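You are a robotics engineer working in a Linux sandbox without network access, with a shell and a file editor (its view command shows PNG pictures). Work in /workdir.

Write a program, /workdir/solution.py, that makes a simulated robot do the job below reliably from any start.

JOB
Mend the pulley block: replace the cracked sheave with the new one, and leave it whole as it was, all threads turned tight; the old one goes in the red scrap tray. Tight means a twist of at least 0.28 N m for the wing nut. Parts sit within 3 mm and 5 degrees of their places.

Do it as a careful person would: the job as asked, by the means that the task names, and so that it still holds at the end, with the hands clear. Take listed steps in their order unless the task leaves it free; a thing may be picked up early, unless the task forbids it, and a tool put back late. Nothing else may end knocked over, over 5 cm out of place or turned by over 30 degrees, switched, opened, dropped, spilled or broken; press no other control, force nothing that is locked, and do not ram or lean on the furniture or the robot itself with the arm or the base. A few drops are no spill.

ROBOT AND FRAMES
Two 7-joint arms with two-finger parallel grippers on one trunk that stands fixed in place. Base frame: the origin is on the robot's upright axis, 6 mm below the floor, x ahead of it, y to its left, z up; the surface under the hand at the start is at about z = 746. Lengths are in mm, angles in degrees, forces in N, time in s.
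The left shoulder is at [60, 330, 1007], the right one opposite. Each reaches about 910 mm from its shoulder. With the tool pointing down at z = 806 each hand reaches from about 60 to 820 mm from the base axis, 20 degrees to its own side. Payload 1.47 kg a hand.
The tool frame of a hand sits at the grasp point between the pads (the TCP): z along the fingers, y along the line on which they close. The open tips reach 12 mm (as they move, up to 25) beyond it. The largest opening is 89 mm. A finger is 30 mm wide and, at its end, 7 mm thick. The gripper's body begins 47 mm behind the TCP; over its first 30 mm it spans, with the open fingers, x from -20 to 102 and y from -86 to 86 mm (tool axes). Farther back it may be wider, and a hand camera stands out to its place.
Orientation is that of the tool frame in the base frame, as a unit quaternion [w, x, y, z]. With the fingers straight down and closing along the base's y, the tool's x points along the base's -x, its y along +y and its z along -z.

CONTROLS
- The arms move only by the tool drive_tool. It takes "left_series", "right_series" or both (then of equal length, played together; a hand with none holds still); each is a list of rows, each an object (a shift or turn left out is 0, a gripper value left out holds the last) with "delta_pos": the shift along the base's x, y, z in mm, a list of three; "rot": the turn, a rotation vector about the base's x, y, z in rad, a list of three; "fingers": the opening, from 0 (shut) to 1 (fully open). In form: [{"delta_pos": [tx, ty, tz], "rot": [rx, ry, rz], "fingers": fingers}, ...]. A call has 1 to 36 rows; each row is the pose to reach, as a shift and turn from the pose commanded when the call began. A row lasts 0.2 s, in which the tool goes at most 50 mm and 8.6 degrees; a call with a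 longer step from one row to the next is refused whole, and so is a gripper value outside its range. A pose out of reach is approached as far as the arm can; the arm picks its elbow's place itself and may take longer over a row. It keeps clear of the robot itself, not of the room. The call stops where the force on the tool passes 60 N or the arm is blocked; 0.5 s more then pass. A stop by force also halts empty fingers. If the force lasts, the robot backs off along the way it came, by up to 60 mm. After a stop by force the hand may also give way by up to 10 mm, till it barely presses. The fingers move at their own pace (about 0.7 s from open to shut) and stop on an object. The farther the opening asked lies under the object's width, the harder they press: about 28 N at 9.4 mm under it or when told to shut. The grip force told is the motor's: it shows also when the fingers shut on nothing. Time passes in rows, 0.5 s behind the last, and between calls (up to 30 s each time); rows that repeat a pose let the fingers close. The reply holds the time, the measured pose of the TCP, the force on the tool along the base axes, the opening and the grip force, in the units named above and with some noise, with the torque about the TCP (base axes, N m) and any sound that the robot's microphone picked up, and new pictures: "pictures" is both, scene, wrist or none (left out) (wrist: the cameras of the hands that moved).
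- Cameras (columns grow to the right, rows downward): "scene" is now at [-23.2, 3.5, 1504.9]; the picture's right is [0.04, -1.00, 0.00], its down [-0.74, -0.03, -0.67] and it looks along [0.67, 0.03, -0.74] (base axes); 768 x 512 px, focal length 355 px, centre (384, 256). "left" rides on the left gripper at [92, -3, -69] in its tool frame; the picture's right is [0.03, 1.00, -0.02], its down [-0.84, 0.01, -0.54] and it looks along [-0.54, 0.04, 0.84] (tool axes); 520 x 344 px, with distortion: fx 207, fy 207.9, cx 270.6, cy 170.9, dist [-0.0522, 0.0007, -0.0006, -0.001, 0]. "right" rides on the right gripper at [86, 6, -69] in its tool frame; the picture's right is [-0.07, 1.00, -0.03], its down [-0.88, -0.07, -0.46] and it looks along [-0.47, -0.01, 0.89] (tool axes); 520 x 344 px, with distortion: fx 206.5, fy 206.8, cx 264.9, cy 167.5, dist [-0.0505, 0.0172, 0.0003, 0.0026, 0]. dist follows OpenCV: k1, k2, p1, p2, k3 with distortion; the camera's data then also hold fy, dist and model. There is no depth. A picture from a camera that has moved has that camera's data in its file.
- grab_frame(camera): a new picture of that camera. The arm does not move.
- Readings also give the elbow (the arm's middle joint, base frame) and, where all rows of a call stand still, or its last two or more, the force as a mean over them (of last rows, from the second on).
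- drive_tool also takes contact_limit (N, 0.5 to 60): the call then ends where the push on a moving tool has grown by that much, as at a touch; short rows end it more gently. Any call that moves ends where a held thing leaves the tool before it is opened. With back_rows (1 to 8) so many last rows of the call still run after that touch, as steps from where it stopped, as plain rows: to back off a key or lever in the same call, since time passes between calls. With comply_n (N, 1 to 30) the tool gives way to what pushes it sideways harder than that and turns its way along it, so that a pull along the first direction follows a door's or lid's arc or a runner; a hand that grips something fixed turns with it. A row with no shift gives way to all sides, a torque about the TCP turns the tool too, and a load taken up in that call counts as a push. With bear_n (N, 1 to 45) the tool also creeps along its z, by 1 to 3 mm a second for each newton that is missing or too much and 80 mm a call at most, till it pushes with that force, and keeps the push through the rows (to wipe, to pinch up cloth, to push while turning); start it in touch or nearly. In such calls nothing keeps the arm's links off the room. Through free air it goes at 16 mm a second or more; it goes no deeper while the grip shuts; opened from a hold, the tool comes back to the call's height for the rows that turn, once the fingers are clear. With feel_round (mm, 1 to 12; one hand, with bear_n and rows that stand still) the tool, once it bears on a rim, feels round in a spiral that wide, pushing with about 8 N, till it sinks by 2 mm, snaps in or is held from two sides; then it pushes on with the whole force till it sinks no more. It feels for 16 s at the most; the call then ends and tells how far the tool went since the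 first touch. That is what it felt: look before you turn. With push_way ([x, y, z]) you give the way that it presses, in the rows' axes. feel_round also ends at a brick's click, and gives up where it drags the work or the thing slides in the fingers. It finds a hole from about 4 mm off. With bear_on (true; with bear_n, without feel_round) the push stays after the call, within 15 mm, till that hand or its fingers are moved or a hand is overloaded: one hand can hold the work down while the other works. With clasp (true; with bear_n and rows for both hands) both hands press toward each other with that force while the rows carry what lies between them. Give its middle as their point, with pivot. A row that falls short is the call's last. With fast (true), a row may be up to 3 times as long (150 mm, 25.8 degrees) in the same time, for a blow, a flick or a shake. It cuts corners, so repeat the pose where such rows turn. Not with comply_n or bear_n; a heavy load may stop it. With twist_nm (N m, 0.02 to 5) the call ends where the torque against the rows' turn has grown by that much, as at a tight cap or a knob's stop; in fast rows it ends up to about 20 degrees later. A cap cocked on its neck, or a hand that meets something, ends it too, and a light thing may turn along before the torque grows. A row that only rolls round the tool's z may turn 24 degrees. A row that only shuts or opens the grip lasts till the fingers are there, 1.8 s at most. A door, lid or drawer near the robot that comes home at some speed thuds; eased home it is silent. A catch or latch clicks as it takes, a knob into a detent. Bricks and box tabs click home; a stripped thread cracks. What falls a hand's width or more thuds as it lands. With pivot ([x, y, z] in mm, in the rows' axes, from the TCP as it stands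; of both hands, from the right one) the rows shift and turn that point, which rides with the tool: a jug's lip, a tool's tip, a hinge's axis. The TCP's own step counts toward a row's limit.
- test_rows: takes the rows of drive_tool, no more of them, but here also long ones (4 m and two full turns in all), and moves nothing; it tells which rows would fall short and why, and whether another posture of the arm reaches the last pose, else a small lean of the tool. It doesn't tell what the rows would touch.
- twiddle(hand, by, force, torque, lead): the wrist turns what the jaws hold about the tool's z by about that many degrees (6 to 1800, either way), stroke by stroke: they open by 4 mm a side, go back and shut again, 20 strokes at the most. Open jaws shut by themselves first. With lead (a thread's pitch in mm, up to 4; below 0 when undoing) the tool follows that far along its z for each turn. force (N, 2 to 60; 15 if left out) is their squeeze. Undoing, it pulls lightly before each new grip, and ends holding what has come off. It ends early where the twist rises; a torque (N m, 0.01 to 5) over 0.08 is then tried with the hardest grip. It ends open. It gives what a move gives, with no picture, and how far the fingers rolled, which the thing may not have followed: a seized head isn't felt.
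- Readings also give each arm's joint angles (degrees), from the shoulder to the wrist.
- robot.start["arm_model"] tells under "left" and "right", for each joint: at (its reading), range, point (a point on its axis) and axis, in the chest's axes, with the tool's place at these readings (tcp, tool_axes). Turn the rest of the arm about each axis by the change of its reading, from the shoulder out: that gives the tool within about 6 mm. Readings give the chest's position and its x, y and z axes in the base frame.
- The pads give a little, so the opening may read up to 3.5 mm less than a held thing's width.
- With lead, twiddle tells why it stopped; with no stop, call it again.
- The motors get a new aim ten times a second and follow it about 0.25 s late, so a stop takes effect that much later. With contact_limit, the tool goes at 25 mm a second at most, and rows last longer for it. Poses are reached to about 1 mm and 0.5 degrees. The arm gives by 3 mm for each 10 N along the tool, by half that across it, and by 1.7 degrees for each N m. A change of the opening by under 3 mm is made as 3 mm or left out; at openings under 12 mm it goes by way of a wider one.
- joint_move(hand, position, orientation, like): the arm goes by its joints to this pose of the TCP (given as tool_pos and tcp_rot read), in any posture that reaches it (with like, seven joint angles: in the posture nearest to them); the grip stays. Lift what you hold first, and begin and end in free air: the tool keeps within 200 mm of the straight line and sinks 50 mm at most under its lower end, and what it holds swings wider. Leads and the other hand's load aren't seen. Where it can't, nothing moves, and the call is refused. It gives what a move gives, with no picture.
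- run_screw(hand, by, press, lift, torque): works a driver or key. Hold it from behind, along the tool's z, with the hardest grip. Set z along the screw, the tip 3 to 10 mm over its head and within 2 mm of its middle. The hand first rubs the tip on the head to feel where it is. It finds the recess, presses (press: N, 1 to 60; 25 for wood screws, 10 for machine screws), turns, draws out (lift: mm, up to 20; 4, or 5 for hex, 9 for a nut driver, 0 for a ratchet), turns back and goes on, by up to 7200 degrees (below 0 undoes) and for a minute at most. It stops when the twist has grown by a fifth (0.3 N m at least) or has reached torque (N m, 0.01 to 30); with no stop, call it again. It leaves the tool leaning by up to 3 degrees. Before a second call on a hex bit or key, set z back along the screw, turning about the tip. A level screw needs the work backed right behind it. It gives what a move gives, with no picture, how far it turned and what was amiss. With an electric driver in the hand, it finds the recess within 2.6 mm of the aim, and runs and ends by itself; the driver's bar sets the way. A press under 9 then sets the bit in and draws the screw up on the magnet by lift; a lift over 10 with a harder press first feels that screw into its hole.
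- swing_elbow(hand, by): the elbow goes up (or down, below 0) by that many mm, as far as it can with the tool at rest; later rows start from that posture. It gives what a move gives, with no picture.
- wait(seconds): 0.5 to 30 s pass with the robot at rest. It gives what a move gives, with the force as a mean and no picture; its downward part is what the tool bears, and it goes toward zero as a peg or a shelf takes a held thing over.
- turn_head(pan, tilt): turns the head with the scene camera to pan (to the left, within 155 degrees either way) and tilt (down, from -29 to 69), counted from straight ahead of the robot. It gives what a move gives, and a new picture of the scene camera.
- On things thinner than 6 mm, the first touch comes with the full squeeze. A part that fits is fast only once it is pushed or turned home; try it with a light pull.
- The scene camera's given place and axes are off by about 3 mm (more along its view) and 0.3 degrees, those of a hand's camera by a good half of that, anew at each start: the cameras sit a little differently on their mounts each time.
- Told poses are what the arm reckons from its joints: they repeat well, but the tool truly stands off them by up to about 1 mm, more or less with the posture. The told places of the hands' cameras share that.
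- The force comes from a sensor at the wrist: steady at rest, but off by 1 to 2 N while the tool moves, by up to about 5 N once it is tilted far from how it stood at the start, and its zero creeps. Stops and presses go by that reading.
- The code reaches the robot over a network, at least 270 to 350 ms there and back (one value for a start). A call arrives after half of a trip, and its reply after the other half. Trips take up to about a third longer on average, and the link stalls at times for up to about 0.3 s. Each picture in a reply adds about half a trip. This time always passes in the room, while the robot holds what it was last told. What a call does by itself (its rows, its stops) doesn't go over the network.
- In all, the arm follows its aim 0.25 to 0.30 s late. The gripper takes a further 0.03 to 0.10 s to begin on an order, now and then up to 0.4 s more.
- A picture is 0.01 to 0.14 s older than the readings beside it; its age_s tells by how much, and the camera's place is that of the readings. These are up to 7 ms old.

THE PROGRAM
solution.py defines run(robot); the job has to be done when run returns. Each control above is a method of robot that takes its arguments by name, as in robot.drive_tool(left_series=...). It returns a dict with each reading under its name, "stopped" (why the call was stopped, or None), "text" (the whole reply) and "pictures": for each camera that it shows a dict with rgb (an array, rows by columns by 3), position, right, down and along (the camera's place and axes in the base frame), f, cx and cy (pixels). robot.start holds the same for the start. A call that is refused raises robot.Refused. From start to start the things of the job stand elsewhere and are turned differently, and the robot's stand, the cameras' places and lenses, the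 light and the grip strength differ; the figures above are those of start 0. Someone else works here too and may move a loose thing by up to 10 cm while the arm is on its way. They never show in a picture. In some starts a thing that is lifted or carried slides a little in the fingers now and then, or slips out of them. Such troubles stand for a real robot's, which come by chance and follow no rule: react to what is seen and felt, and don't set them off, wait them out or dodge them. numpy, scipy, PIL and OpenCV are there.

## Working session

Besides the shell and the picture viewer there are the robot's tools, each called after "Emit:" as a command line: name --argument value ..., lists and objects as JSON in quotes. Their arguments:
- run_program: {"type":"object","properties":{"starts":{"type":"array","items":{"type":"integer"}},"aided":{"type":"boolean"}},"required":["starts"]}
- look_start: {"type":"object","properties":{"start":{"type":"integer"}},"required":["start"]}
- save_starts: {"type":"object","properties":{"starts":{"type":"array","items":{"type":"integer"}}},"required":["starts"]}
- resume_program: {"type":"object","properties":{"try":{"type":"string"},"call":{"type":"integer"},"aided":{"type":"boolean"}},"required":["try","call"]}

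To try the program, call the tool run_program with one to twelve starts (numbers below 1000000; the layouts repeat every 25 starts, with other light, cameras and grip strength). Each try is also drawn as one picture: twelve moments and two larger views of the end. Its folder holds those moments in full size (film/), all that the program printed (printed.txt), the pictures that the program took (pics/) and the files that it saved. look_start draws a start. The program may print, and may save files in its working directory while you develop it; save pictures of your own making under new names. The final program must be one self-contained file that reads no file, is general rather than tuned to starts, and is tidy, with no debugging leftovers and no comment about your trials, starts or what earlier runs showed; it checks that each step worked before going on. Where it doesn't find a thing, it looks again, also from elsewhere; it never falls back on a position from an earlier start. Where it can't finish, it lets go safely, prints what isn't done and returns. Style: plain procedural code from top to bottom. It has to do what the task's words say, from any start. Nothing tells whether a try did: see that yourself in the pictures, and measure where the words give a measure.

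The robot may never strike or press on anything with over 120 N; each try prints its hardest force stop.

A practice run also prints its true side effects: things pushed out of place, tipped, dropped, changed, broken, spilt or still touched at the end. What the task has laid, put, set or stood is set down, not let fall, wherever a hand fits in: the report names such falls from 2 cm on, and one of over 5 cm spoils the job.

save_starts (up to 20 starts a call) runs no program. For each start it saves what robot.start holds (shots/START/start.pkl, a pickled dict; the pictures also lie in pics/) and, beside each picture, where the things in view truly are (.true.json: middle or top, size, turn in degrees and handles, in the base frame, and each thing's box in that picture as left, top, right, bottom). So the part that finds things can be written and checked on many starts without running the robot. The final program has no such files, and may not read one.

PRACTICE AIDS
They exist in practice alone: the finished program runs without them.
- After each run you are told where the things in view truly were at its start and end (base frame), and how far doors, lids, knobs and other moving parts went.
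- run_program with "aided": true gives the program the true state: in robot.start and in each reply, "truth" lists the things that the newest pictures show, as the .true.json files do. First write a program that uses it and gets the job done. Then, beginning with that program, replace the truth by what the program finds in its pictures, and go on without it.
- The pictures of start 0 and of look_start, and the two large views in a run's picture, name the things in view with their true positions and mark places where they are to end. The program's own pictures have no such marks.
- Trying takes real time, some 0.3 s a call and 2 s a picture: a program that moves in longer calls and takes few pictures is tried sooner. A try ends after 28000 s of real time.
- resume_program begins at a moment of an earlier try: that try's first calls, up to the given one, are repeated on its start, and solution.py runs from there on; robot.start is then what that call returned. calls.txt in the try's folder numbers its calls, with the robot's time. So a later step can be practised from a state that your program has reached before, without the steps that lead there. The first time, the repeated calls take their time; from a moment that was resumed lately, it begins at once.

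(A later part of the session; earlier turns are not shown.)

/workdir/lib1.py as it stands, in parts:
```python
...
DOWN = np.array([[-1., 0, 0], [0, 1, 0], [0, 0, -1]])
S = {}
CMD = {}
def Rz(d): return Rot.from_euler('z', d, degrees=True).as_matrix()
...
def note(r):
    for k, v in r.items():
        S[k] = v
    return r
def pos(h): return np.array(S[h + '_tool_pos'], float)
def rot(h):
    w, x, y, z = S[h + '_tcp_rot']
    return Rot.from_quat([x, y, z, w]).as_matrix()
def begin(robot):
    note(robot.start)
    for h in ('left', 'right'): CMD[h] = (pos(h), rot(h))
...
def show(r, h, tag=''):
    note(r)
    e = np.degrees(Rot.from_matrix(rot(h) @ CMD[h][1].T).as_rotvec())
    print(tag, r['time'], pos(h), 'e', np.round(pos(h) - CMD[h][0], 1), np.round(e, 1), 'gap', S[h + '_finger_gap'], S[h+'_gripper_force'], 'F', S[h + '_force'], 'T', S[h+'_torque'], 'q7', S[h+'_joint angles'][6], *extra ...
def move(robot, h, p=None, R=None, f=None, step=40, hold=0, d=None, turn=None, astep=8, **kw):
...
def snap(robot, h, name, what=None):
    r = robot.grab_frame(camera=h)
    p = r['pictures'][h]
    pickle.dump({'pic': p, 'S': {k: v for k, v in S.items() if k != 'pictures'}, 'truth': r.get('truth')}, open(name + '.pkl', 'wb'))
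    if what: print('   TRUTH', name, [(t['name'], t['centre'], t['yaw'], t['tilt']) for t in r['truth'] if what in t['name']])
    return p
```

View /workdir/mine/v3.png

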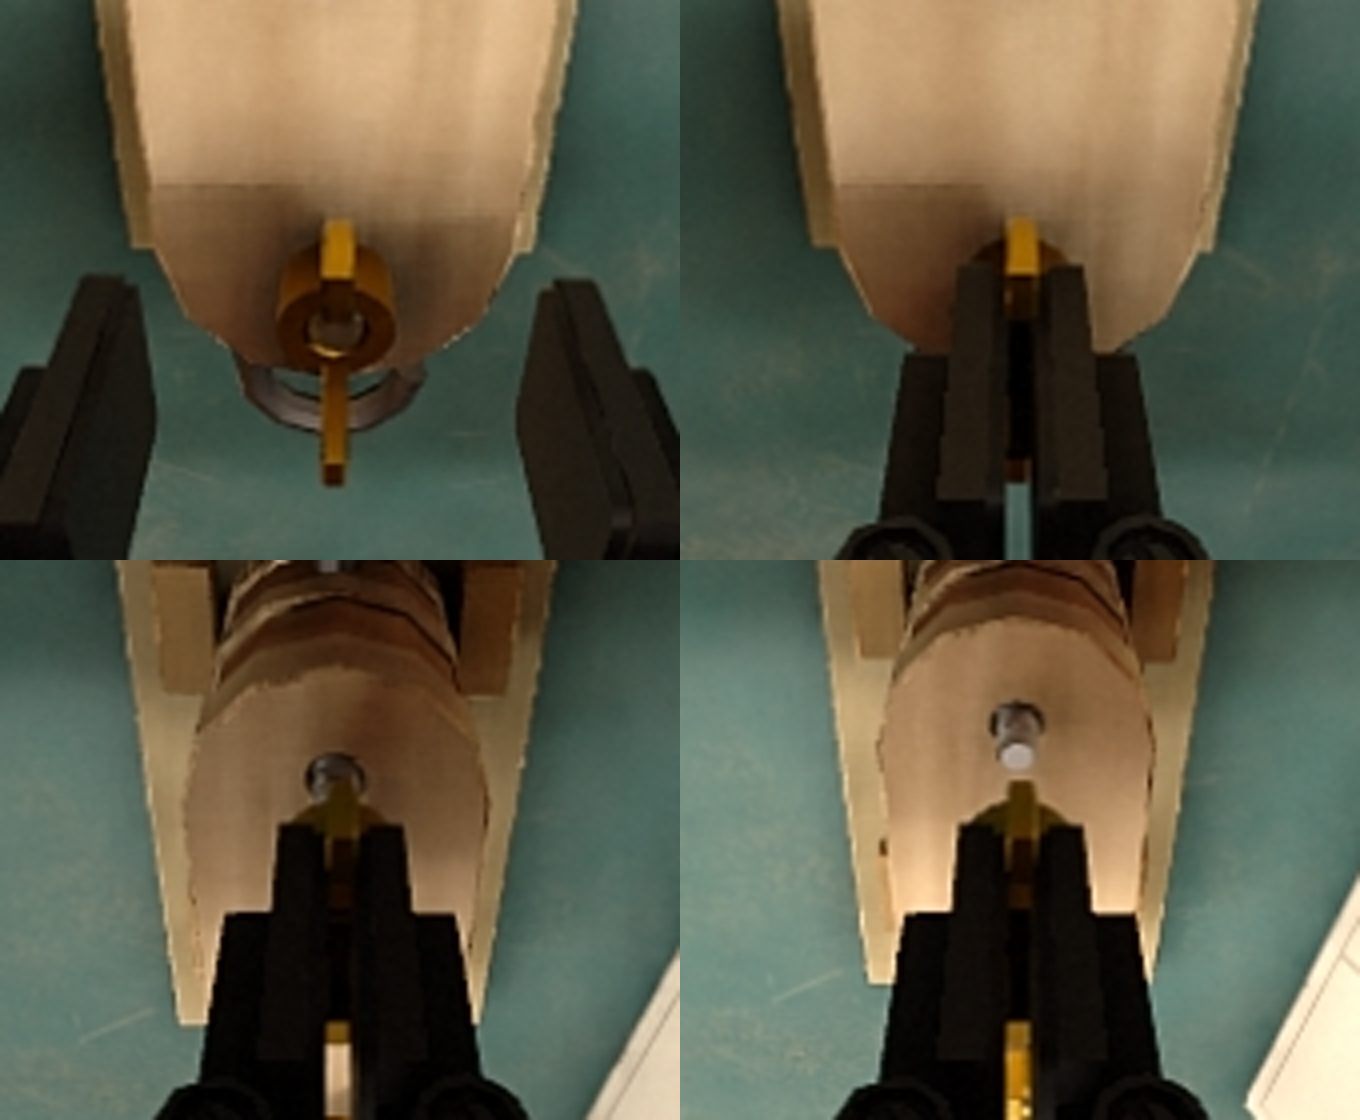

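```bash
cd /workdir && cat >> lib1.py <<'EOF'
def play(robot, h, way, **kw):
    p0, R0 = CMD[h]
    rows = [{'delta_pos': (np.array(p) - p0).tolist(), 'rot': Rot.from_matrix(R @ R0.T).as_rotvec().tolist(), 'fingers': f / 89} for p, R, f in way]
    r = note(robot.drive_tool(**{h + '_series': rows}, **kw))
    CMD[h] = (pos(h), rot(h)) if r['stopped'] else (np.array(way[-1][0], float), way[-1][1])
    show(r, h, h[0])
    return r
def slack(h, p, R):
    sh = np.array([60, 330 if h == 'left' else -330, 1007.])
    v = p - 247 * R[:, 2] - sh
    a = v @ R[:, 2]
    return 648.8 - math.hypot(np.linalg.norm(v - a * R[:, 2]) - 76, a)
def lean_for(h, p):
    d = p[:2] - [60, 330 if h == 'left' else -330]; d = d / np.linalg.norm(d)
    for a in np.arange(0, 40, 0.25):
        T = Rot.from_rotvec(np.radians(a) * np.array([d[1], -d[0], 0])).as_matrix()
        if slack(h, p, T @ DOWN) > 3: break
    print('lean', a)
    return T
EOF
cat lib1.py > solution.py; cat >> solution.py <<'EOF'
def run(robot):
    begin(robot)
    nuts = sorted([t for t in robot.start['truth'] if t['name'] == 'wing nut'], key=lambda t: t['centre'][1])
    t = nuts[0]
    n = np.array(t['centre']) - [0, 0, 12]
    far = n[0] > 700
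    h = 'left' if far else 'right'
    y0 = t['yaw'] + 180 if h == 'left' else t['yaw'] - 180
    Z = np.array([0, 0, 1.])
    T = lean_for(h, n + 46 * Z)
    Rr = lambda y: T @ Rz(y) @ DOWN
    move(robot, h, n + [-30, 0, 75], turn=y0, f=53)
    move(robot, h, n + 65 * Z, Rr(y0))
    z = 36.5
    move(robot, h, n + z * Z)
    for i in range(16):
        way = []
        if i:
            way += [(n + z * Z, Rr(y0 + 180), 0), (n + z * Z, Rr(y0 + 180), 53)]
            way += [(n + z * Z, Rr(y0 + 180 - 22.5 * k), 53) for k in range(1, 9)]
        way += [(n + z * Z, Rr(y0), 0)]
        way += [(n + (z + 0.625 * k / 8) * Z, Rr(y0 + 22.5 * k), 0) for k in range(1, 9)]
        z += 0.625
        way += [(n + (z + 1.5) * Z, Rr(y0 + 180), 0)]
        if i in (0, 1):
            play(robot, h, way[:-8]); play(robot, h, way[-8:-6]); play(robot, h, way[-6:-3]); snap(robot, h, f'm{i}', 'e'); way = way[-3:]
        play(robot, h, way)
        if S[h + '_force'][2] > -1.5:
            move(robot, h, d=[0, 0, 2], hold=2)
            if S[h + '_force'][2] > -1.5: break
    print('OFF after', i + 1)
    move(robot, h, d=[0, 0, 8]); snap(robot, h, 'up8', 'wing')
    for off in ([[0, 0]] if far else [[3, 0], [2, 0], [1, 0], [0, 2], [0, 0]]):
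        move(robot, h, n + [*off, z + 4])
        move(robot, h, d=[0, 0, -8], step=0.6, contact_limit=3)
    snap(robot, h, 'on', 'wing')
    z = pos(h)[2] - n[2] - 1
    for i in range(16):
        way = []
        if i:
            way += [(n + z * Z, Rr(y0), 0), (n + z * Z, Rr(y0), 53)]
            way += [(n + z * Z, Rr(y0 + 22.5 * k), 53) for k in range(1, 9)]
        way += [(n + z * Z, Rr(y0 + 180), 0)]
        if i < 11:
            way += [(n + (z - 0.625 * k / 8) * Z, Rr(y0 + 180 - 22.5 * k), 0) for k in range(1, 9)]
            r = play(robot, h, way)
        else:
            play(robot, h, way)
            r = play(robot, h, [(n + (z - 0.625 * k / 36) * Z, Rr(y0 + 180 - 5 * k), 0) for k in range(1, 37)], twist_nm=0.1)
        z -= 0.625
        if i == 0:
            z += 1
            play(robot, h, [(n + (z + 2) * Z, Rr(y0), 0)]); snap(robot, h, 'on1', 'wing')
        if r['stopped']: break
    print('TIGHT in stroke', i + 1); snap(robot, h, 'tight', 'wing')
    for k in range(25):
        move(robot, h, turn=-2, hold=2)
        if abs(S[h + '_torque'][2]) > 0.42: break
    snap(robot, h, 'tight2', 'wing')
    move(robot, h, f=53)
    move(robot, h, d=[-30, 0, 40])
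EOF
```

```text
(no output)
```

Emit:
run_program --starts '[0,1]' --aided true

```text
start 0: the program crashed; ended at 17 s after 7 calls; force stops 0; side effects: block nut1 is still touched; block nut1 was turned back after it was tightened; picture: runs/007_start0/film.png
truly, at the start (base frame, mm): new sheave middle [571.0, -285.0, 754.0], turned 85.0 degrees; middle cheek middle [664.0, 27.0, 804.0], turned -87.0 degrees; sheave middle [664.0, 27.0, 808.0], turned -87.0 degrees; top cheek middle [664.0, 27.0, 825.0], turned -87.0 degrees; wing nut middle [661.0, 84.0, 844.0], turned -87.0 degrees; wing nut middle [666.0, -30.0, 844.0], turned -87.0 degrees; cracked sheave middle [664.0, 27.0, 780.0], turned -87.0 degrees; red scrap tray inside top [667.0, 396.0, 749.0], turned -97.0 degrees
truly, at the end (base frame, mm): new sheave middle [571.0, -285.0, 754.0], turned 85.0 degrees; middle cheek middle [664.0, 27.0, 804.0], turned -87.0 degrees; sheave middle [663.0, 27.0, 808.0], turned -87.0 degrees; top cheek middle [664.0, 27.0, 825.0], turned -87.0 degrees; wing nut middle [661.0, 84.0, 844.0], turned -87.0 degrees; wing nut middle [666.0, -30.0, 844.0], turned 48.0 degrees; cracked sheave middle [664.0, 27.0, 780.0], turned -87.0 degrees; red scrap tray inside top [667.0, 396.0, 749.0], turned -97.0 degrees; hook cheek middle [662.0, 65.0, 801.0], turned -87.0 degrees; leaflet middle [897.0, 31.0, 878.0], turned -95.0 degrees; red scrap tray middle [667.0, 396.0, 761.0], turned -97.0 degrees
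lean 0.0
r 7.5 [636.5 -29.6 907.1] e [0.5 0.4 0.1] [-0.1 -0.1 -0. ] gap 52.7 0.0 F [-0.1, 0.0, 0.2] T [0.01, -0.02, 0.01] q7 104.0
r 8.8 [666.1 -29.6 896.6] e [ 0.1  0.4 -0.4] [-0.1 -0.1  0.2] gap 52.7 0.1 F [-0.3, -0.2, -0.2] T [0.03, -0.05, 0.01] q7 103.7
r 10.7 [666.9 -30.  869.4] e [0.9 0.  0.9] [ 0.  -0.2  0.2] gap 52.7 0.1 F [-0.2, -0.2, 0.0] T [0.03, -0.02, -0.01] q7 103.1
r 13.1 [666.6 -30.3 869.1] e [ 0.6 -0.3  0.5] [-0.  -0.3  0.1] gap 4.0 25.9 F [1.8, 0.7, 1.0] T [-0.02, -0.07, -0.03] q7 81.3
r 14.5 [666.2 -30.1 869.2] e [ 0.2 -0.1  0.5] [-0.1 -0.1  0.2] gap 4.0 25.5 F [0.4, 0.2, 2.4] T [-0.05, 0.0, -0.05] q7 39.3
r 15.9 [666.  -29.8 869.4] e [0.  0.2 0.4] [-0.1 -0.3 -0.2] gap 4.0 26.3 F [0.9, -0.1, 2.0] T [-0.02, 0.0, -0.01] q7 -23.1
Traceback (most recent call last):
  File "solution.py", line 101, in run
    play(robot, h, way[:-8]); play(robot, h, way[-8:-6]); play(robot, h, way[-6:-3]); snap(robot, h, f'm{i}', 'e'); way = way[-3:]
                                                                                      ~~~~^^^^^^^^^^^^^^^^^^^^^^^^
  File "solution.py", line 55, in snap
    if what: print('   TRUTH', name, [(t['name'], t['centre'], t['yaw'], t['tilt']) for t in r['truth'] if what in t['name']])
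                                                  ~^^^^^^^^^^
KeyError: 'centre'

start 1: the program crashed; ended at 11 s after 7 calls; force stops 0; side effects: block nut1 is still touched; block nut1 was turned back after it was tightened; picture: runs/007_start1/film.png
truly, at the start (base frame, mm): new sheave middle [611.0, -74.0, 755.0], turned 33.0 degrees; middle cheek middle [712.0, 80.0, 805.0], turned -81.0 degrees; sheave middle [712.0, 80.0, 809.0], turned -81.0 degrees; top cheek middle [712.0, 80.0, 826.0], turned -81.0 degrees; wing nut middle [703.0, 137.0, 845.0], turned -81.0 degrees; wing nut middle [721.0, 24.0, 845.0], turned -81.0 degrees; cracked sheave middle [712.0, 80.0, 781.0], turned -81.0 degrees; red scrap tray inside top [676.0, 379.0, 751.0], turned -55.0 degrees
truly, at the end (base frame, mm): new sheave middle [611.0, -74.0, 755.0], turned 33.0 degrees; middle cheek middle [712.0, 81.0, 805.0], turned -80.0 degrees; sheave middle [712.0, 81.0, 809.0], turned -80.0 degrees; top cheek middle [712.0, 81.0, 826.0], turned -80.0 degrees; wing nut middle [702.0, 137.0, 845.0], turned -80.0 degrees; wing nut middle [722.0, 25.0, 846.0], turned 54.0 degrees; cracked sheave middle [712.0, 81.0, 781.0], turned -80.0 degrees; red scrap tray inside top [676.0, 379.0, 751.0], turned -55.0 degrees; hook cheek middle [705.0, 118.0, 802.0], turned -80.0 degrees; leaflet middle [985.0, 258.0, 880.0], turned -79.0 degrees; red scrap tray middle [676.0, 379.0, 762.0], turned -55.0 degrees
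lean 4.0
l 3.4 [690.8  22.9 908.7] e [-0.2 -1.1  0.7] [-0.1 -0.   0.1] gap 52.7 0.0 F [-0.3, -0.6, -0.6] T [0.07, -0.05, 0.0] q7 -62.3
l 4.6 [720.7  24.3 896.7] e [-0.3  0.3 -1.3] [-0.1  0.1 -0.2] gap 52.7 0.0 F [-0.1, -0.1, -1.0] T [0.04, -0.03, 0.0] q7 -61.4
l 5.8 [721.2  23.7 869.2] e [ 0.2 -0.3 -0.3] [-0.1  0.1 -0.2] gap 52.7 0.0 F [-0.3, 0.4, -0.6] T [-0.06, -0.05, 0.0] q7 -63.4
l 7.7 [720.6  23.7 871.3] e [-0.4 -0.3  1.7] [ 0. -0.  0.] gap 4.3 25.6 F [0.7, -0.6, 2.6] T [0.15, 0.14, -0.04] q7 -41.0
l 9.1 [721.   24.6 871.4] e [0.  0.6 1.7] [0.1 0.  0.4] gap 4.0 25.4 F [-0.2, 1.1, 3.3] T [0.08, 0.06, -0.05] q7 3.6
l 10.5 [721.4  25.2 871.5] e [0.4 1.2 1.5] [ 0.7 -0.1  0.3] gap 4.3 26.0 F [0.9, 0.3, 3.1] T [0.33, -0.07, -0.05] q7 70.2
Traceback (most recent call last):
  File "solution.py", line 101, in run
    play(robot, h, way[:-8]); play(robot, h, way[-8:-6]); play(robot, h, way[-6:-3]); snap(robot, h, f'm{i}', 'e'); way = way[-3:]
                                                                                      ~~~~^^^^^^^^^^^^^^^^^^^^^^^^
  File "solution.py", line 55, in snap
    if what: print('   TRUTH', name, [(t['name'], t['centre'], t['yaw'], t['tilt']) for t in r['truth'] if what in t['name']])
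                                                  ~^^^^^^^^^^
KeyError: 'centre'
```

```bash
cd /workdir; for d in $(ls -d runs/* | tail -2); do echo $d; cat $d/printed.txt | sed 's/  */ /g; s/, / /g' | cut -c1-175; done
```

```text
runs/007_start0
lean 0.0
r 7.5 [636.5 -29.6 907.1] e [0.5 0.4 0.1] [-0.1 -0.1 -0. ] gap 52.7 0.0 F [-0.1 0.0 0.2] T [0.01 -0.02 0.01] q7 104.0
r 8.8 [666.1 -29.6 896.6] e [ 0.1 0.4 -0.4] [-0.1 -0.1 0.2] gap 52.7 0.1 F [-0.3 -0.2 -0.2] T [0.03 -0.05 0.01] q7 103.7
r 10.7 [666.9 -30. 869.4] e [0.9 0. 0.9] [ 0. -0.2 0.2] gap 52.7 0.1 F [-0.2 -0.2 0.0] T [0.03 -0.02 -0.01] q7 103.1
r 13.1 [666.6 -30.3 869.1] e [ 0.6 -0.3 0.5] [-0. -0.3 0.1] gap 4.0 25.9 F [1.8 0.7 1.0] T [-0.02 -0.07 -0.03] q7 81.3
r 14.5 [666.2 -30.1 869.2] e [ 0.2 -0.1 0.5] [-0.1 -0.1 0.2] gap 4.0 25.5 F [0.4 0.2 2.4] T [-0.05 0.0 -0.05] q7 39.3
r 15.9 [666. -29.8 869.4] e [0. 0.2 0.4] [-0.1 -0.3 -0.2] gap 4.0 26.3 F [0.9 -0.1 2.0] T [-0.02 0.0 -0.01] q7 -23.1
Traceback (most recent call last):
 File "solution.py" line 101 in run
 play(robot h way[:-8]); play(robot h way[-8:-6]); play(robot h way[-6:-3]); snap(robot h f'm{i}' 'e'); way = way[-3:]
 ~~~~^^^^^^^^^^^^^^^^^^^^^^^^
 File "solution.py" line 55 in snap
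 if what: print(' TRUTH' name [(t['name'] t['centre'] t['yaw'] t['tilt']) for t in r['truth'] if what in t['name']])
 ~^^^^^^^^^^
KeyError: 'centre'
runs/007_start1
lean 4.0
l 3.4 [690.8 22.9 908.7] e [-0.2 -1.1 0.7] [-0.1 -0. 0.1] gap 52.7 0.0 F [-0.3 -0.6 -0.6] T [0.07 -0.05 0.0] q7 -62.3
l 4.6 [720.7 24.3 896.7] e [-0.3 0.3 -1.3] [-0.1 0.1 -0.2] gap 52.7 0.0 F [-0.1 -0.1 -1.0] T [0.04 -0.03 0.0] q7 -61.4
l 5.8 [721.2 23.7 869.2] e [ 0.2 -0.3 -0.3] [-0.1 0.1 -0.2] gap 52.7 0.0 F [-0.3 0.4 -0.6] T [-0.06 -0.05 0.0] q7 -63.4
l 7.7 [720.6 23.7 871.3] e [-0.4 -0.3 1.7] [ 0. -0. 0.] gap 4.3 25.6 F [0.7 -0.6 2.6] T [0.15 0.14 -0.04] q7 -41.0
l 9.1 [721. 24.6 871.4] e [0. 0.6 1.7] [0.1 0. 0.4] gap 4.0 25.4 F [-0.2 1.1 3.3] T [0.08 0.06 -0.05] q7 3.6
l 10.5 [721.4 25.2 871.5] e [0.4 1.2 1.5] [ 0.7 -0.1 0.3] gap 4.3 26.0 F [0.9 0.3 3.1] T [0.33 -0.07 -0.05] q7 70.2
Traceback (most recent call last):
 File "solution.py" line 101 in run
 play(robot h way[:-8]); play(robot h way[-8:-6]); play(robot h way[-6:-3]); snap(robot h f'm{i}' 'e'); way = way[-3:]
 ~~~~^^^^^^^^^^^^^^^^^^^^^^^^
 File "solution.py" line 55 in snap
 if what: print(' TRUTH' name [(t['name'] t['centre'] t['yaw'] t['tilt']) for t in r['truth'] if what in t['name']])
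 ~^^^^^^^^^^
KeyError: 'centre'
```

```bash
cd /workdir && sed -i "s/if what in t\['name'\]\])/if what in t['name'] and 'centre' in t])/" lib1.py solution.py && sed -i 's/z = 36.5/z = 39.5/; s/n + 46 \* Z/n + 49 * Z/; s/if i in (0, 1):/if i == 0 and far:/' solution.py
```

```text
(no output)
```

Emit:
run_program --starts '[0,1]' --aided true

```text
start 0: the program ran to its end; ended at 216 s after 63 calls; force stops 0; side effects: none; picture: runs/008_start0/film.png
truly, at the start (base frame, mm): new sheave middle [571.0, -285.0, 754.0], turned 85.0 degrees; middle cheek middle [664.0, 27.0, 804.0], turned -87.0 degrees; sheave middle [664.0, 27.0, 808.0], turned -87.0 degrees; top cheek middle [664.0, 27.0, 825.0], turned -87.0 degrees; wing nut middle [661.0, 84.0, 844.0], turned -87.0 degrees; wing nut middle [666.0, -30.0, 844.0], turned -87.0 degrees; cracked sheave middle [664.0, 27.0, 780.0], turned -87.0 degrees; red scrap tray inside top [667.0, 396.0, 749.0], turned -97.0 degrees
truly, at the end (base frame, mm): new sheave middle [571.0, -285.0, 754.0], turned 85.0 degrees; middle cheek middle [663.0, 27.0, 804.0], turned -88.0 degrees; sheave middle [663.0, 27.0, 808.0], turned -87.0 degrees; top cheek middle [664.0, 27.0, 825.0], turned -88.0 degrees; wing nut middle [662.0, 84.0, 844.0], turned -89.0 degrees; wing nut middle [665.0, -30.0, 844.0], turned 69.0 degrees; cracked sheave middle [663.0, 27.0, 780.0], turned -87.0 degrees; red scrap tray inside top [667.0, 396.0, 749.0], turned -97.0 degrees; hook cheek middle [662.0, 65.0, 801.0], turned -88.0 degrees; leaflet middle [897.0, 31.0, 878.0], turned -95.0 degrees
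.3, 0.1, 0.1] T [-0.03, 0.05, 0.0] q7 102.6
r 180.2 [666.  -29.7 873.8] e [0.  0.3 1.1] [-0.1 -0.1 -0.2] gap 4.0 26.4 F [-0.7, -0.1, 2.2] T [-0.05, 0.04, 0.03] q7 -66.0
r 188.3 [666.  -30.4 873.1] e [ 0.  -0.4  1. ] [ 0.2  0.  -0.2] gap 4.0 26.2 F [-0.3, 0.0, 2.7] T [0.03, 0.01, 0.11] q7 102.8
r 193.4 [666.  -30.1 871.2] e [ 0.  -0.1 -0.9] [-0.2  0.1 -0.1] gap 4.0 25.9 F [0.4, 0.5, -1.3] T [-0.06, -0.04, -0.05] q7 -66.1
r 194.7 [666.6 -30.4 871.2] e [0. 0. 0.] [0. 0. 0.] gap 4.0 25.9 F [1.1, 0.3, -0.1] T [0.03, -0.1, -0.11] q7 -62.8 stopped in row 3 (right hand): the torque grew by the amount asked; the commanded pose is now the measured one
TIGHT in stroke 13
   TRUTH tight [('wing nut', [660.0, 83.0, 844.0], -87.0, 0), ('wing nut', [667.0, -31.0, 844.0], 89.0, 0)]
r 197.5 [665.6 -30.5 871.1] e [-1.  -0.1 -0.1] [0.  0.2 0.4] gap 4.0 26.3 F [-1.3, -0.7, 1.6] T [0.05, 0.06, 0.09] q7 -61.2
r 198.9 [665.8 -30.6 872.2] e [-0.8 -0.2  1. ] [ 0.2 -0.   0.4] gap 4.0 25.8 F [-1.1, -0.6, 4.0] T [-0.08, 0.02, 0.12] q7 -59.4
r 200.4 [665.8 -30.6 872.2] e [-0.8 -0.2  1. ] [0.3 0.1 0.8] gap 4.0 26.0 F [-1.1, -0.5, 3.7] T [-0.06, 0.03, 0.15] q7 -57.9
r 201.9 [665.9 -30.5 872.2] e [-0.7 -0.1  1. ] [0.1 0.4 0.5] gap 4.0 26.1 F [-1.9, -1.4, 3.6] T [0.2, 0.01, 0.18] q7 -55.7
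r 203.4 [665.7 -30.5 872.2] e [-0.9 -0.1  1. ] [0.1 0.4 0.7] gap 4.0 25.7 F [-1.2, -0.6, 3.7] T [-0.07, -0.01, 0.2] q7 -54.1
r 204.9 [665.6 -30.5 872.2] e [-1.  -0.1  1. ] [0.1 0.2 0.7] gap 4.0 25.5 F [-1.1, -0.9, 4.2] T [-0.06, 0.05, 0.24] q7 -52.2
r 206.3 [665.6 -30.5 872.2] e [-1.  -0.1  1. ] [0.3 0.2 0.7] gap 4.0 25.7 F [-1.2, -1.2, 3.9] T [0.01, 0.01, 0.26] q7 -50.3
r 207.9 [665.5 -30.5 872.2] e [-1.1 -0.1  1. ] [0.2 0.1 1.1] gap 4.0 25.9 F [-1.5, -1.1, 3.9] T [-0.05, 0.01, 0.3] q7 -48.8
r 209.4 [665.6 -30.4 872.2] e [-1.  0.  1.] [0.3 0.2 1.1] gap 4.0 25.7 F [-3.3, -1.9, 4.5] T [-0.01, 0.04, 0.34] q7 -46.8
r 210.9 [665.3 -30.3 872.2] e [-1.3  0.1  1. ] [0.1 0.2 1. ] gap 4.4 25.8 F [-2.9, -1.7, 4.4] T [-0.04, 0.06, 0.36] q7 -44.9
r 212.3 [665.4 -30.3 872.2] e [-1.2  0.1  1. ] [0.2 0.3 1. ] gap 4.4 25.6 F [-3.1, -1.7, 4.7] T [-0.06, 0.07, 0.43] q7 -43.1
   TRUTH tight2 [('wing nut', [662.0, 84.0, 844.0], -89.0, 0), ('wing nut', [666.0, -30.0, 844.0], 69.0, 0)]
r 214.8 [665.2 -30.2 871.8] e [-1.4  0.2  0.6] [0.2 0.3 0.9] gap 53.1 0.1 F [0.0, 0.0, 0.0] T [0.0, 0.02, 0.01] q7 -42.8
r 216.1 [635.  -30.7 909.9] e [-1.6 -0.3 -1.3] [0.2 0.3 0.4] gap 53.1 0.0 F [0.0, 0.3, 0.1] T [-0.05, 0.01, 0.01] q7 -41.1

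start 1: the program crashed; ended at 9 s after 5 calls; force stops 1, the hardest at 60 N; side effects: the hand isn't clear of block top; picture: runs/008_start1/film.png
truly, at the start (base frame, mm): new sheave middle [611.0, -74.0, 755.0], turned 33.0 degrees; middle cheek middle [712.0, 80.0, 805.0], turned -81.0 degrees; sheave middle [712.0, 80.0, 809.0], turned -81.0 degrees; top cheek middle [712.0, 80.0, 826.0], turned -81.0 degrees; wing nut middle [703.0, 137.0, 845.0], turned -81.0 degrees; wing nut middle [721.0, 24.0, 845.0], turned -81.0 degrees; cracked sheave middle [712.0, 80.0, 781.0], turned -81.0 degrees; red scrap tray inside top [676.0, 379.0, 751.0], turned -55.0 degrees
truly, at the end (base frame, mm): new sheave middle [611.0, -74.0, 755.0], turned 33.0 degrees; middle cheek middle [713.0, 80.0, 805.0], turned -81.0 degrees; sheave middle [712.0, 80.0, 809.0], turned -85.0 degrees; top cheek middle [713.0, 80.0, 826.0], turned -81.0 degrees; wing nut middle [703.0, 136.0, 845.0], turned -78.0 degrees; wing nut middle [722.0, 24.0, 845.0], turned -81.0 degrees; cracked sheave middle [712.0, 80.0, 781.0], turned -81.0 degrees; red scrap tray inside top [676.0, 379.0, 751.0], turned -55.0 degrees; hook cheek middle [706.0, 118.0, 802.0], turned -80.0 degrees; leaflet middle [985.0, 258.0, 880.0], turned -79.0 degrees; red scrap tray middle [676.0, 379.0, 762.0], turned -55.0 degrees
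lean 4.25
l 3.4 [690.8  22.9 908.7] e [-0.2 -1.1  0.7] [-0.1 -0.   0.1] gap 52.7 0.0 F [-0.3, -0.6, -0.6] T [0.07, -0.05, 0.0] q7 -62.3
l 4.6 [720.6  24.2 897.3] e [-0.4  0.2 -0.7] [ 0.1  0.1 -0.2] gap 52.7 0.0 F [-0.1, -0.1, -0.8] T [0.04, -0.03, 0.0] q7 -62.0
l 6.5 [721.8  23.9 873.1] e [ 0.8 -0.1  0.6] [ 0.1  0.1 -0.2] gap 52.7 0.0 F [-0.1, -0.3, -0.2] T [0.04, -0.01, 0.0] q7 -63.3
l 8.0 [720.8  23.2 876.6] e [0. 0. 0.] [0. 0. 0.] gap 5.3 0.1 F [0.3, -0.2, 0.5] T [0.02, 0.02, 0.0] q7 -63.0 stops so far: 1, the hardest at 60 N stopped in row 1 (left hand): the force on the tool passed its limit at 60 N (the readings are from after the stop); the commanded pose is now the mea
Traceback (most recent call last):
  File "solution.py", line 101, in run
    play(robot, h, way[:-8]); play(robot, h, way[-8:-6]); play(robot, h, way[-6:-3]); snap(robot, h, f'm{i}', 'e'); way = way[-3:]
                              ~~~~^^^^^^^^^^^^^^^^^^^^^^
  File "solution.py", line 60, in play
    r = note(robot.drive_tool(**{h + '_series': rows}, **kw))
             ~~~~~~~~~~~~~~~~^^^^^^^^^^^^^^^^^^^^^^^^^^^^^^^
Refused: row 1 steps farther than a row can; nothing moved
```

```bash
cd /workdir; for d in $(ls -d runs/* | tail -2); do echo $d; cat $d/printed.txt | sed 's/  */ /g; s/, / /g; s/\.0\b//g' | cut -c1-170; done
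```

```text
runs/008_start0
lean 0
r 7.5 [636.5 -29.6 907.1] e [0.5 0.4 0.1] [-0.1 -0.1 -0. ] gap 52.7 0 F [-0.1 0 0.2] T [0.01 -0.02 0.01] q7 104
r 8.8 [666.1 -29.6 896.6] e [ 0.1 0.4 -0.4] [-0.1 -0.1 0.2] gap 52.7 0.1 F [-0.3 -0.2 -0.2] T [0.03 -0.05 0.01] q7 103.7
r 10.7 [666. -30.3 872. ] e [ 0. -0.3 0.5] [ 0. -0.2 0.2] gap 52.7 0.1 F [0 0.1 0.2] T [-0.01 0.01 0] q7 103.1
r 13.9 [666. -29.4 872.7] e [ 0. 0.6 -0.9] [ 0.1 -0.1 -0. ] gap 4 26 F [-0.1 0.3 -3.5] T [0.03 -0.07 -0.01] q7 -65.4
r 20 [666.5 -30.5 873.9] e [ 0.5 -0.5 -0.4] [-0.1 0.2 -0.2] gap 4 25.7 F [-0.3 -1.5 -1.9] T [0.04 -0.07 -0.01] q7 -65.4
r 26.7 [665.9 -29.9 874.2] e [-0.1 0.1 -0.7] [ 0. 0. -0.] gap 4 25.9 F [-0.1 1.9 -1.3] T [-0.03 -0.02 0.02] q7 -66.3
r 28.1 [666. -29.6 874.6] e [ 0. 0.4 -2.3] [-0.2 -0. -0.1] gap 4 26.2 F [-0.1 1.9 -6.4] T [-0.08 0 0.02] q7 -66.2
r 34.2 [666. -29.5 874.2] e [ 0. 0.5 -1.3] [-0.2 -0.2 0.1] gap 4 25.9 F [0.1 0.1 -1.9] T [-0.15 -0.07 -0.05] q7 -66.1
r 40.5 [666.1 -29.4 875.1] e [ 0.1 0.6 -1. ] [ 0.2 0. -0.1] gap 4 25.9 F [0.3 0.5 -3.7] T [-0.02 -0.04 -0.03] q7 -66.1
r 46.6 [666.2 -29.8 876. ] e [ 0.2 0.2 -0.8] [-0.1 -0.1 -0.3] gap 4 26.1 F [0.5 0 -2.2] T [-0.05 -0.02 0] q7 -65.9
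r 52.7 [666.3 -29.7 876.6] e [ 0.3 0.3 -0.8] [-0.2 -0.1 -0.2] gap 4 26.3 F [0.5 -0.2 -1.9] T [-0.02 -0.02 -0.01] q7 -65.8
r 58.8 [666.1 -29.7 877.1] e [ 0.1 0.3 -0.9] [-0.1 -0.2 -0.1] gap 4 26.6 F [0.4 -0.1 -1.7] T [-0.01 0.01 0.02] q7 -65.7
r 64.9 [666.3 -29.5 877.6] e [ 0.3 0.5 -1. ] [-0. 0.2 -0. ] gap 4 25.9 F [-0.1 0.8 -3.7] T [-0.01 -0.06 0] q7 -65.7
r 71 [666.4 -30. 878.3] e [ 0.4 0. -1. ] [ 0.1 -0.1 0.1] gap 4 25.9 F [-0.8 1.4 -3.2] T [-0.04 0.03 0.04] q7 -65.8
r 77.2 [666.6 -30.4 879.7] e [ 0.6 -0.4 -0.2] [-0.3 -0.2 0.1] gap 4 25.9 F [0.7 -1.6 -1.7] T [-0.12 0.01 -0.04] q7 -65.7
r 83.3 [666.5 -29.4 879.7] e [ 0.5 0.6 -0.8] [ 0. -0.3 0.1] gap 4 25.9 F [0.1 0.8 -1.9] T [-0.02 -0.07 0] q7 -65.7
r 90.2 [666.3 -29.9 880.3] e [ 0.3 0.1 -0.8] [ 0.2 -0.2 0.1] gap 4 25.8 F [-0.2 0.7 -0.2] T [-0.01 -0.02 0] q7 -66.7
r 91.7 [666.2 -29.9 882. ] e [ 0.2 0.1 -1.1] [ 0.2 -0.2 0.2] gap 4 26.2 F [-0.2 0.1 -0.4] T [-0.02 -0.03 0] q7 -66.7
OFF after 13
r 92.8 [666.1 -30. 890.2] e [ 0.1 0. -0.9] [ 0.2 -0.2 0.2] gap 4 25.6 F [-0.3 0.1 -0.6] T [-0.01 -0.04 0] q7 -66.7
 TRUTH up8 [('wing nut' [660 83 844] -87 0) ('wing nut' [666 -31 862] 93 0)]
r 94.5 [669.8 -30.3 883.8] e [ 0.8 -0.3 0.2] [ 0.2 -0.2 0.2] gap 4 26.1 F [-0.5 0.5 1] T [-0.02 0.01 0] q7 -66.8
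r 96.1 [669.3 -30.7 883.8] e [ 0.3 -0.7 0. ] [ 0.2 -0.2 0.2] gap 4 25.5 F [0.4 0.5 0.5] T [-0.05 0.02 0] q7 -66.8 stopped in row 4 (right hand): the force on the tool cha
r 97.2 [667.9 -30.9 883.7] e [-0.1 -0.9 0.1] [ 0.2 -0.2 0.2] gap 4 26 F [0.2 0.3 -0.6] T [-0.04 0.04 0.01] q7 -66.8
r 99.2 [667.6 -30.2 882.8] e [-0.4 -0.2 0. ] [ 0.2 -0.1 0.2] gap 4 26 F [-0.5 0.6 -0.1] T [-0.02 0.03 0] q7 -66.7 stopped in row 5 (right hand): the force on the tool cha
r 100.2 [667.6 -30.3 884. ] e [ 0.6 -0.3 0.4] [ 0.2 -0.2 0.1] gap 4 26.3 F [0.1 0 -0.4] T [0 0.01 0.01] q7 -66.7
r 102.6 [667.1 -29.7 882.5] e [0.1 0.3 0. ] [ 0.2 -0.1 0.2] gap 4 26 F [-0.6 0.4 0] T [-0.03 0.01 0.01] q7 -66.7 stopped in row 7 (right hand): the force on the tool chan
r 103.8 [666. -28.8 883.1] e [ 0. -0.8 -0.5] [ 0.2 -0.2 0.2] gap 4 25.8 F [-0.5 0.2 -0.6] T [-0.03 -0.06 0] q7 -66.5
r 106 [666.2 -28.8 881.6] e [ 0.2 -0.8 0. ] [ 0.2 -0.1 0.2] gap 4 25.4 F [-0.1 0.1 -0.7] T [-0.07 -0.01 0] q7 -66.5 stopped in row 7 (right hand): the force on the tool c
r 107.1 [666.4 -29.9 884.2] e [0.4 0.1 0.6] [ 0.2 -0.2 0.2] gap 4 26.6 F [-0.3 0.2 -0.6] T [-0.03 -0.05 0] q7 -66.6
r 109.8 [666. -29.7 879.6] e [0. 0.3 0. ] [ 0.2 -0.2 0.2] gap 4 26.2 F [-0.5 0.4 -0.1] T [-0.07 0 0] q7 -66.5 stopped in row 9 (right hand): the force on the tool changed
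 TRUTH on [('wing nut' [660 83 844] -87 0) ('wing nut' [666 -31 851] 93 0)]
r 113 [666.1 -31.4 878.7] e [ 0.1 -1.4 0.7] [-0.2 0.1 -0.2] gap 4 26 F [-0.9 -1.5 2.1] T [-0.03 -0.01 0.04] q7 103
r 114 [665.9 -31.2 879. ] e [-0.1 -1.2 -2. ] [-0.2 0.1 -0.1] gap 4 26 F [0.3 -1.1 -3.3] T [-0.17 -0.06 -0.04] q7 102.9
 TRUTH on1 [('wing nut' [660 84 844] -87 0) ('wing nut' [666 -30 851] -87 0)]
r 120.4 [666. -29.6 878.3] e [ 0. 0.4 -0.1] [ 0.1 -0.1 -0.2] gap 4 26 F [-0.2 0.5 -0.4] T [-0.05 -0.01 0.02] q7 103
r 126.3 [666.3 -30. 877. ] e [ 0.3 0. -0.7] [ 0.1 -0.2 -0.1] gap 4 26.3 F [0.3 0.6 -0.3] T [0 0.01 0.01] q7 102.7
r 132.3 [665.9 -30.6 876.8] e [-0.1 -0.6 -0.3] [ 0. -0.2 -0.1] gap 4 25.5 F [-0.6 0.1 -0.2] T [-0.04 -0.02 0.01] q7 102.6
r 138.3 [666.2 -30.4 876.3] e [ 0.2 -0.4 -0.2] [-0. 0.2 -0. ] gap 4 25.7 F [-0.6 -1.6 -0.2] T [-0.03 -0.03 0.01] q7 102.8
r 144.8 [665.8 -29.8 875.9] e [-0.2 0.2 0. ] [-0.1 -0.1 0.1] gap 4 25.7 F [0.1 0.4 0] T [0 0 0.02] q7 102.9
r 150.7 [665.7 -29.9 875.7] e [-0.3 0.1 0.5] [ 0. -0.2 -0.1] gap 4 26.1 F [0.2 0.7 -0.1] T [-0.02 -0.01 0.01] q7 102.9
r 156.6 [665.9 -30.5 874.7] e [-0.1 -0.5 0.1] [-0.2 -0. 0.1] gap 4 25.8 F [-0.9 -0.1 0] T [-0.01 0 0.01] q7 102.6
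r 163.3 [665.6 -30.1 873.3] e [-0.4 -0.1 -0.7] [ 0. -0.2 0.1] gap 4 26 F [-0.2 0.2 -0.1] T [0 0 0] q7 102.7
r 169.2 [665.9 -30.4 874.2] e [-0.1 -0.4 0.9] [-0.1 -0.1 -0.1] gap 4 26 F [-0.5 -1.6 -0.2] T [-0.02 -0.02 0.02] q7 102.8
r 175.1 [666.1 -30.1 873.9] e [ 0.1 -0.1 1.2] [-0.2 -0. -0. ] gap 4 26 F [-0.3 0.1 0.1] T [-0.03 0.05 0] q7 102.6
r 180.2 [666. -29.7 873.8] e [0. 0.3 1.1] [-0.1 -0.1 -0.2] gap 4 26.4 F [-0.7 -0.1 2.2] T [-0.05 0.04 0.03] q7 -66
r 188.3 [666. -30.4 873.1] e [ 0. -0.4 1. ] [ 0.2 0. -0.2] gap 4 26.2 F [-0.3 0 2.7] T [0.03 0.01 0.11] q7 102.8
r 193.4 [666. -30.1 871.2] e [ 0. -0.1 -0.9] [-0.2 0.1 -0.1] gap 4 25.9 F [0.4 0.5 -1.3] T [-0.06 -0.04 -0.05] q7 -66.1
r 194.7 [666.6 -30.4 871.2] e [0. 0. 0.] [0. 0. 0.] gap 4 25.9 F [1.1 0.3 -0.1] T [0.03 -0.1 -0.11] q7 -62.8 stopped in row 3 (right hand): the torque grew by the amount 
TIGHT in stroke 13
 TRUTH tight [('wing nut' [660 83 844] -87 0) ('wing nut' [667 -31 844] 89 0)]
r 197.5 [665.6 -30.5 871.1] e [-1. -0.1 -0.1] [0. 0.2 0.4] gap 4 26.3 F [-1.3 -0.7 1.6] T [0.05 0.06 0.09] q7 -61.2
r 198.9 [665.8 -30.6 872.2] e [-0.8 -0.2 1. ] [ 0.2 -0. 0.4] gap 4 25.8 F [-1.1 -0.6 4] T [-0.08 0.02 0.12] q7 -59.4
r 200.4 [665.8 -30.6 872.2] e [-0.8 -0.2 1. ] [0.3 0.1 0.8] gap 4 26 F [-1.1 -0.5 3.7] T [-0.06 0.03 0.15] q7 -57.9
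r 201.9 [665.9 -30.5 872.2] e [-0.7 -0.1 1. ] [0.1 0.4 0.5] gap 4 26.1 F [-1.9 -1.4 3.6] T [0.2 0.01 0.18] q7 -55.7
r 203.4 [665.7 -30.5 872.2] e [-0.9 -0.1 1. ] [0.1 0.4 0.7] gap 4 25.7 F [-1.2 -0.6 3.7] T [-0.07 -0.01 0.2] q7 -54.1
r 204.9 [665.6 -30.5 872.2] e [-1. -0.1 1. ] [0.1 0.2 0.7] gap 4 25.5 F [-1.1 -0.9 4.2] T [-0.06 0.05 0.24] q7 -52.2
r 206.3 [665.6 -30.5 872.2] e [-1. -0.1 1. ] [0.3 0.2 0.7] gap 4 25.7 F [-1.2 -1.2 3.9] T [0.01 0.01 0.26] q7 -50.3
r 207.9 [665.5 -30.5 872.2] e [-1.1 -0.1 1. ] [0.2 0.1 1.1] gap 4 25.9 F [-1.5 -1.1 3.9] T [-0.05 0.01 0.3] q7 -48.8
r 209.4 [665.6 -30.4 872.2] e [-1. 0. 1.] [0.3 0.2 1.1] gap 4 25.7 F [-3.3 -1.9 4.5] T [-0.01 0.04 0.34] q7 -46.8
r 210.9 [665.3 -30.3 872.2] e [-1.3 0.1 1. ] [0.1 0.2 1. ] gap 4.4 25.8 F [-2.9 -1.7 4.4] T [-0.04 0.06 0.36] q7 -44.9
r 212.3 [665.4 -30.3 872.2] e [-1.2 0.1 1. ] [0.2 0.3 1. ] gap 4.4 25.6 F [-3.1 -1.7 4.7] T [-0.06 0.07 0.43] q7 -43.1
 TRUTH tight2 [('wing nut' [662 84 844] -89 0) ('wing nut' [666 -30 844] 69 0)]
r 214.8 [665.2 -30.2 871.8] e [-1.4 0.2 0.6] [0.2 0.3 0.9] gap 53.1 0.1 F [0 0 0] T [0 0.02 0.01] q7 -42.8
r 216.1 [635. -30.7 909.9] e [-1.6 -0.3 -1.3] [0.2 0.3 0.4] gap 53.1 0 F [0 0.3 0.1] T [-0.05 0.01 0.01] q7 -41.1
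runs/008_start1
lean 4.25
l 3.4 [690.8 22.9 908.7] e [-0.2 -1.1 0.7] [-0.1 -0. 0.1] gap 52.7 0 F [-0.3 -0.6 -0.6] T [0.07 -0.05 0] q7 -62.3
l 4.6 [720.6 24.2 897.3] e [-0.4 0.2 -0.7] [ 0.1 0.1 -0.2] gap 52.7 0 F [-0.1 -0.1 -0.8] T [0.04 -0.03 0] q7 -62
l 6.5 [721.8 23.9 873.1] e [ 0.8 -0.1 0.6] [ 0.1 0.1 -0.2] gap 52.7 0 F [-0.1 -0.3 -0.2] T [0.04 -0.01 0] q7 -63.3
l 8 [720.8 23.2 876.6] e [0. 0. 0.] [0. 0. 0.] gap 5.3 0.1 F [0.3 -0.2 0.5] T [0.02 0.02 0] q7 -63 stops so far: 1 the hardest at 60 N stopped in row 1 (left hand): the f
Traceback (most recent call last):
 File "solution.py" line 101 in run
 play(robot h way[:-8]); play(robot h way[-8:-6]); play(robot h way[-6:-3]); snap(robot h f'm{i}' 'e'); way = way[-3:]
 ~~~~^^^^^^^^^^^^^^^^^^^^^^
 File "solution.py" line 60 in play
 r = note(robot.drive_tool(**{h + '_series': rows} **kw))
 ~~~~~~~~~~~~~~~~^^^^^^^^^^^^^^^^^^^^^^^^^^^^^^^
Refused: row 1 steps farther than a row can; nothing moved
```

```bash
cd /workdir && mkdir -p src && cat > src/motion0.py <<'EOF'
import math, pickle
import cv2
import numpy as np
from scipy.spatial.transform import Rotation

UP = np.array([0.0, 0.0, 1.0])
FINGERS_DOWN = np.diag([-1.0, 1.0, -1.0])
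SIDE = {'left': 1, 'right': -1}
readings = {}
aim = {}
grip = {}

def turn_z(a): return Rotation.from_rotvec([0, 0, math.radians(a)]).as_matrix()
def tool_axes(pose):
    return Rotation.from_rotvec(np.radians([pose[4], pose[5], 0])).as_matrix() @ turn_z(pose[3]) @ FINGERS_DOWN
def make_pose(point, yaw, lean=(0, 0)): return np.array([*point, yaw, *lean], float)
def raised(pose, dz): return pose + [0, 0, dz, 0, 0, 0]
def measured_axes(hand):
    w, x, y, z = readings[hand + '_tcp_rot']
    return Rotation.from_quat([x, y, z, w]).as_matrix()
def measured_pose(hand):
    M = measured_axes(hand) @ FINGERS_DOWN
    axis = np.cross(UP, M[:, 2])
    lean = axis / max(np.linalg.norm(axis), 1e-9) * math.acos(min(1, M[2, 2]))
    flat = Rotation.from_rotvec(-lean).as_matrix() @ M
    yaw = math.degrees(math.atan2(flat[1, 0], flat[0, 0]))
    yaw += 360 * round((SIDE[hand] * (readings[hand + '_joint angles'][6] + 160) - yaw) / 360)
    return make_pose(readings[hand + '_tool_pos'], yaw, np.degrees(lean[:2]))
def shoulder(hand): return np.array([60, 330 * SIDE[hand], 1007.0])
def slack(hand, pose):
    z = tool_axes(pose)[:, 2]
    v = pose[:3] - 247 * z - shoulder(hand)
    return 648.8 - math.hypot(np.linalg.norm(v - (v @ z) * z) - 76, v @ z)
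def leaned(hand, pose, margin=3):
    d = pose[:2] - shoulder(hand)[:2]; d = d / np.linalg.norm(d)
    for a in np.arange(0, 45, 0.25):
        out = make_pose(pose[:3], pose[3], (a * d[1], -a * d[0]))
        if slack(hand, out) > margin: break
    return out
def line(a, b, gap, step=45):
    d = b - a
    roll_only = np.abs(np.delete(d, 3)).max() < 3
    n = max(1, math.ceil(max(np.linalg.norm(d[:3]) / step, np.linalg.norm(d[3:]) / (23 if roll_only else 8))))
    return [(a + d * i / n, gap) for i in range(1, n + 1)]
def as_rows(hand, way):
    back = tool_axes(aim[hand]).T
    return [{'delta_pos': (p[:3] - aim[hand][:3]).tolist(), 'rot': Rotation.from_matrix(tool_axes(p) @ back).as_rotvec().tolist(), 'fingers': min(1, g / 89)} for p, g in way]
def log(hand, r):
    skip = ('left', 'right', 'chest', 'head', 'time')
    ex = [l[:130] for l in r['text'].split('\n') if not l.startswith(skip) or 'reach' in l]
    f = lambda v, k=1: ' '.join(f'{x:.{k}f}' for x in v)
    m = measured_pose(hand)
    print(f"  {hand[0]} t{r['time']} [{f(m)}] e[{f((m - aim[hand])[:3])}] g{r[hand + '_finger_gap']}/{r[hand + '_gripper_force']:.0f} F[{f(r[hand + '_force'])}] T[{f(r[hand + '_torque'], 2)}]", *ex)
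def play(robot, hand, way, **options):
    for i in range(0, len(way), 36):
        part = way[i:i + 36]
        r = robot.drive_tool(**{hand + '_series': as_rows(hand, part)}, **options)
        readings.update(r)
        aim[hand], grip[hand] = part[-1]
        if r['stopped']: aim[hand] = measured_pose(hand)
        log(hand, r)
        if r['stopped']: return r['stopped']
def go(robot, hand, *poses, gap=None, step=45, **options):
    gap = grip[hand] if gap is None else gap
    way, a = [], aim[hand]
    for p in poses:
        way += line(a, p, gap, step); a = p
    return play(robot, hand, way, **options)
def home_pose(hand): return make_pose([340, 480 * SIDE[hand], 1000], 90 * SIDE[hand])
def snap(robot, cam, name):
    r = robot.grab_frame(camera=cam)
    pickle.dump({'pic': r['pictures'][cam], 'cam': cam, 'S': {k: v for k, v in readings.items() if k != 'pictures'}, 'truth': r.get('truth')}, open(name + '.pkl', 'wb'))
    return r.get('truth')
def begin(robot):
    readings.update(robot.start)
    for h in SIDE:
        aim[h] = measured_pose(h); grip[h] = 89 if readings[h + '_gripper_force'] < 5 else 0
def both_home(robot):
    n = max(len(line(aim[h], home_pose(h), 89)) for h in SIDE)
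    readings.update(robot.drive_tool(**{h + '_series': as_rows(h, [(aim[h] + (home_pose(h) - aim[h]) * i / n, 89) for i in range(1, n + 1)]) for h in SIDE}))
    for h in SIDE: aim[h] = home_pose(h); log(h, readings); print(readings[h + '_joint angles'])
EOF
cat src/motion0.py > solution.py; cat >> solution.py <<'EOF'
def run(robot):
    begin(robot)
    both_home(robot)
    robot.turn_head(pan=0, tilt=50)
    T = snap(robot, 'scene', 'scene')
    print([(t['name'], t.get('centre'), t['size'], t['yaw']) for t in T if 'leaf' in t['name']])
    nuts = sorted([t for t in T if t['name'] == 'wing nut'], key=lambda t: t['centre'][1])
    c = np.mean([t['centre'] for t in nuts], 0) - 12 * UP
    h = max(SIDE, key=lambda h: slack(h, make_pose(c, 0)))
    t = nuts[h == 'left']
    n = np.array(t['centre']) - 12 * UP
    y0 = t['yaw'] + 90
    s = SIDE[h]
    p = leaned(h, make_pose(n + 80 * UP, y0 + 90 * s))
    go(robot, h, p); snap(robot, h, 'c90')
    go(robot, h, p + [0, 0, 0, 90 * s, 0, 0]); snap(robot, h, 'c180')
    go(robot, h, p + [0, 0, 0, 180 * s, 0, 0]); snap(robot, h, 'c270')
    go(robot, h, p + [0, 0, -40, 180 * s, 0, 0], gap=53); snap(robot, h, 'd270')
    go(robot, h, p + [0, 0, -40, 0, 0, 0]); snap(robot, h, 'd90')
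EOF
```

```text
(no output)
```

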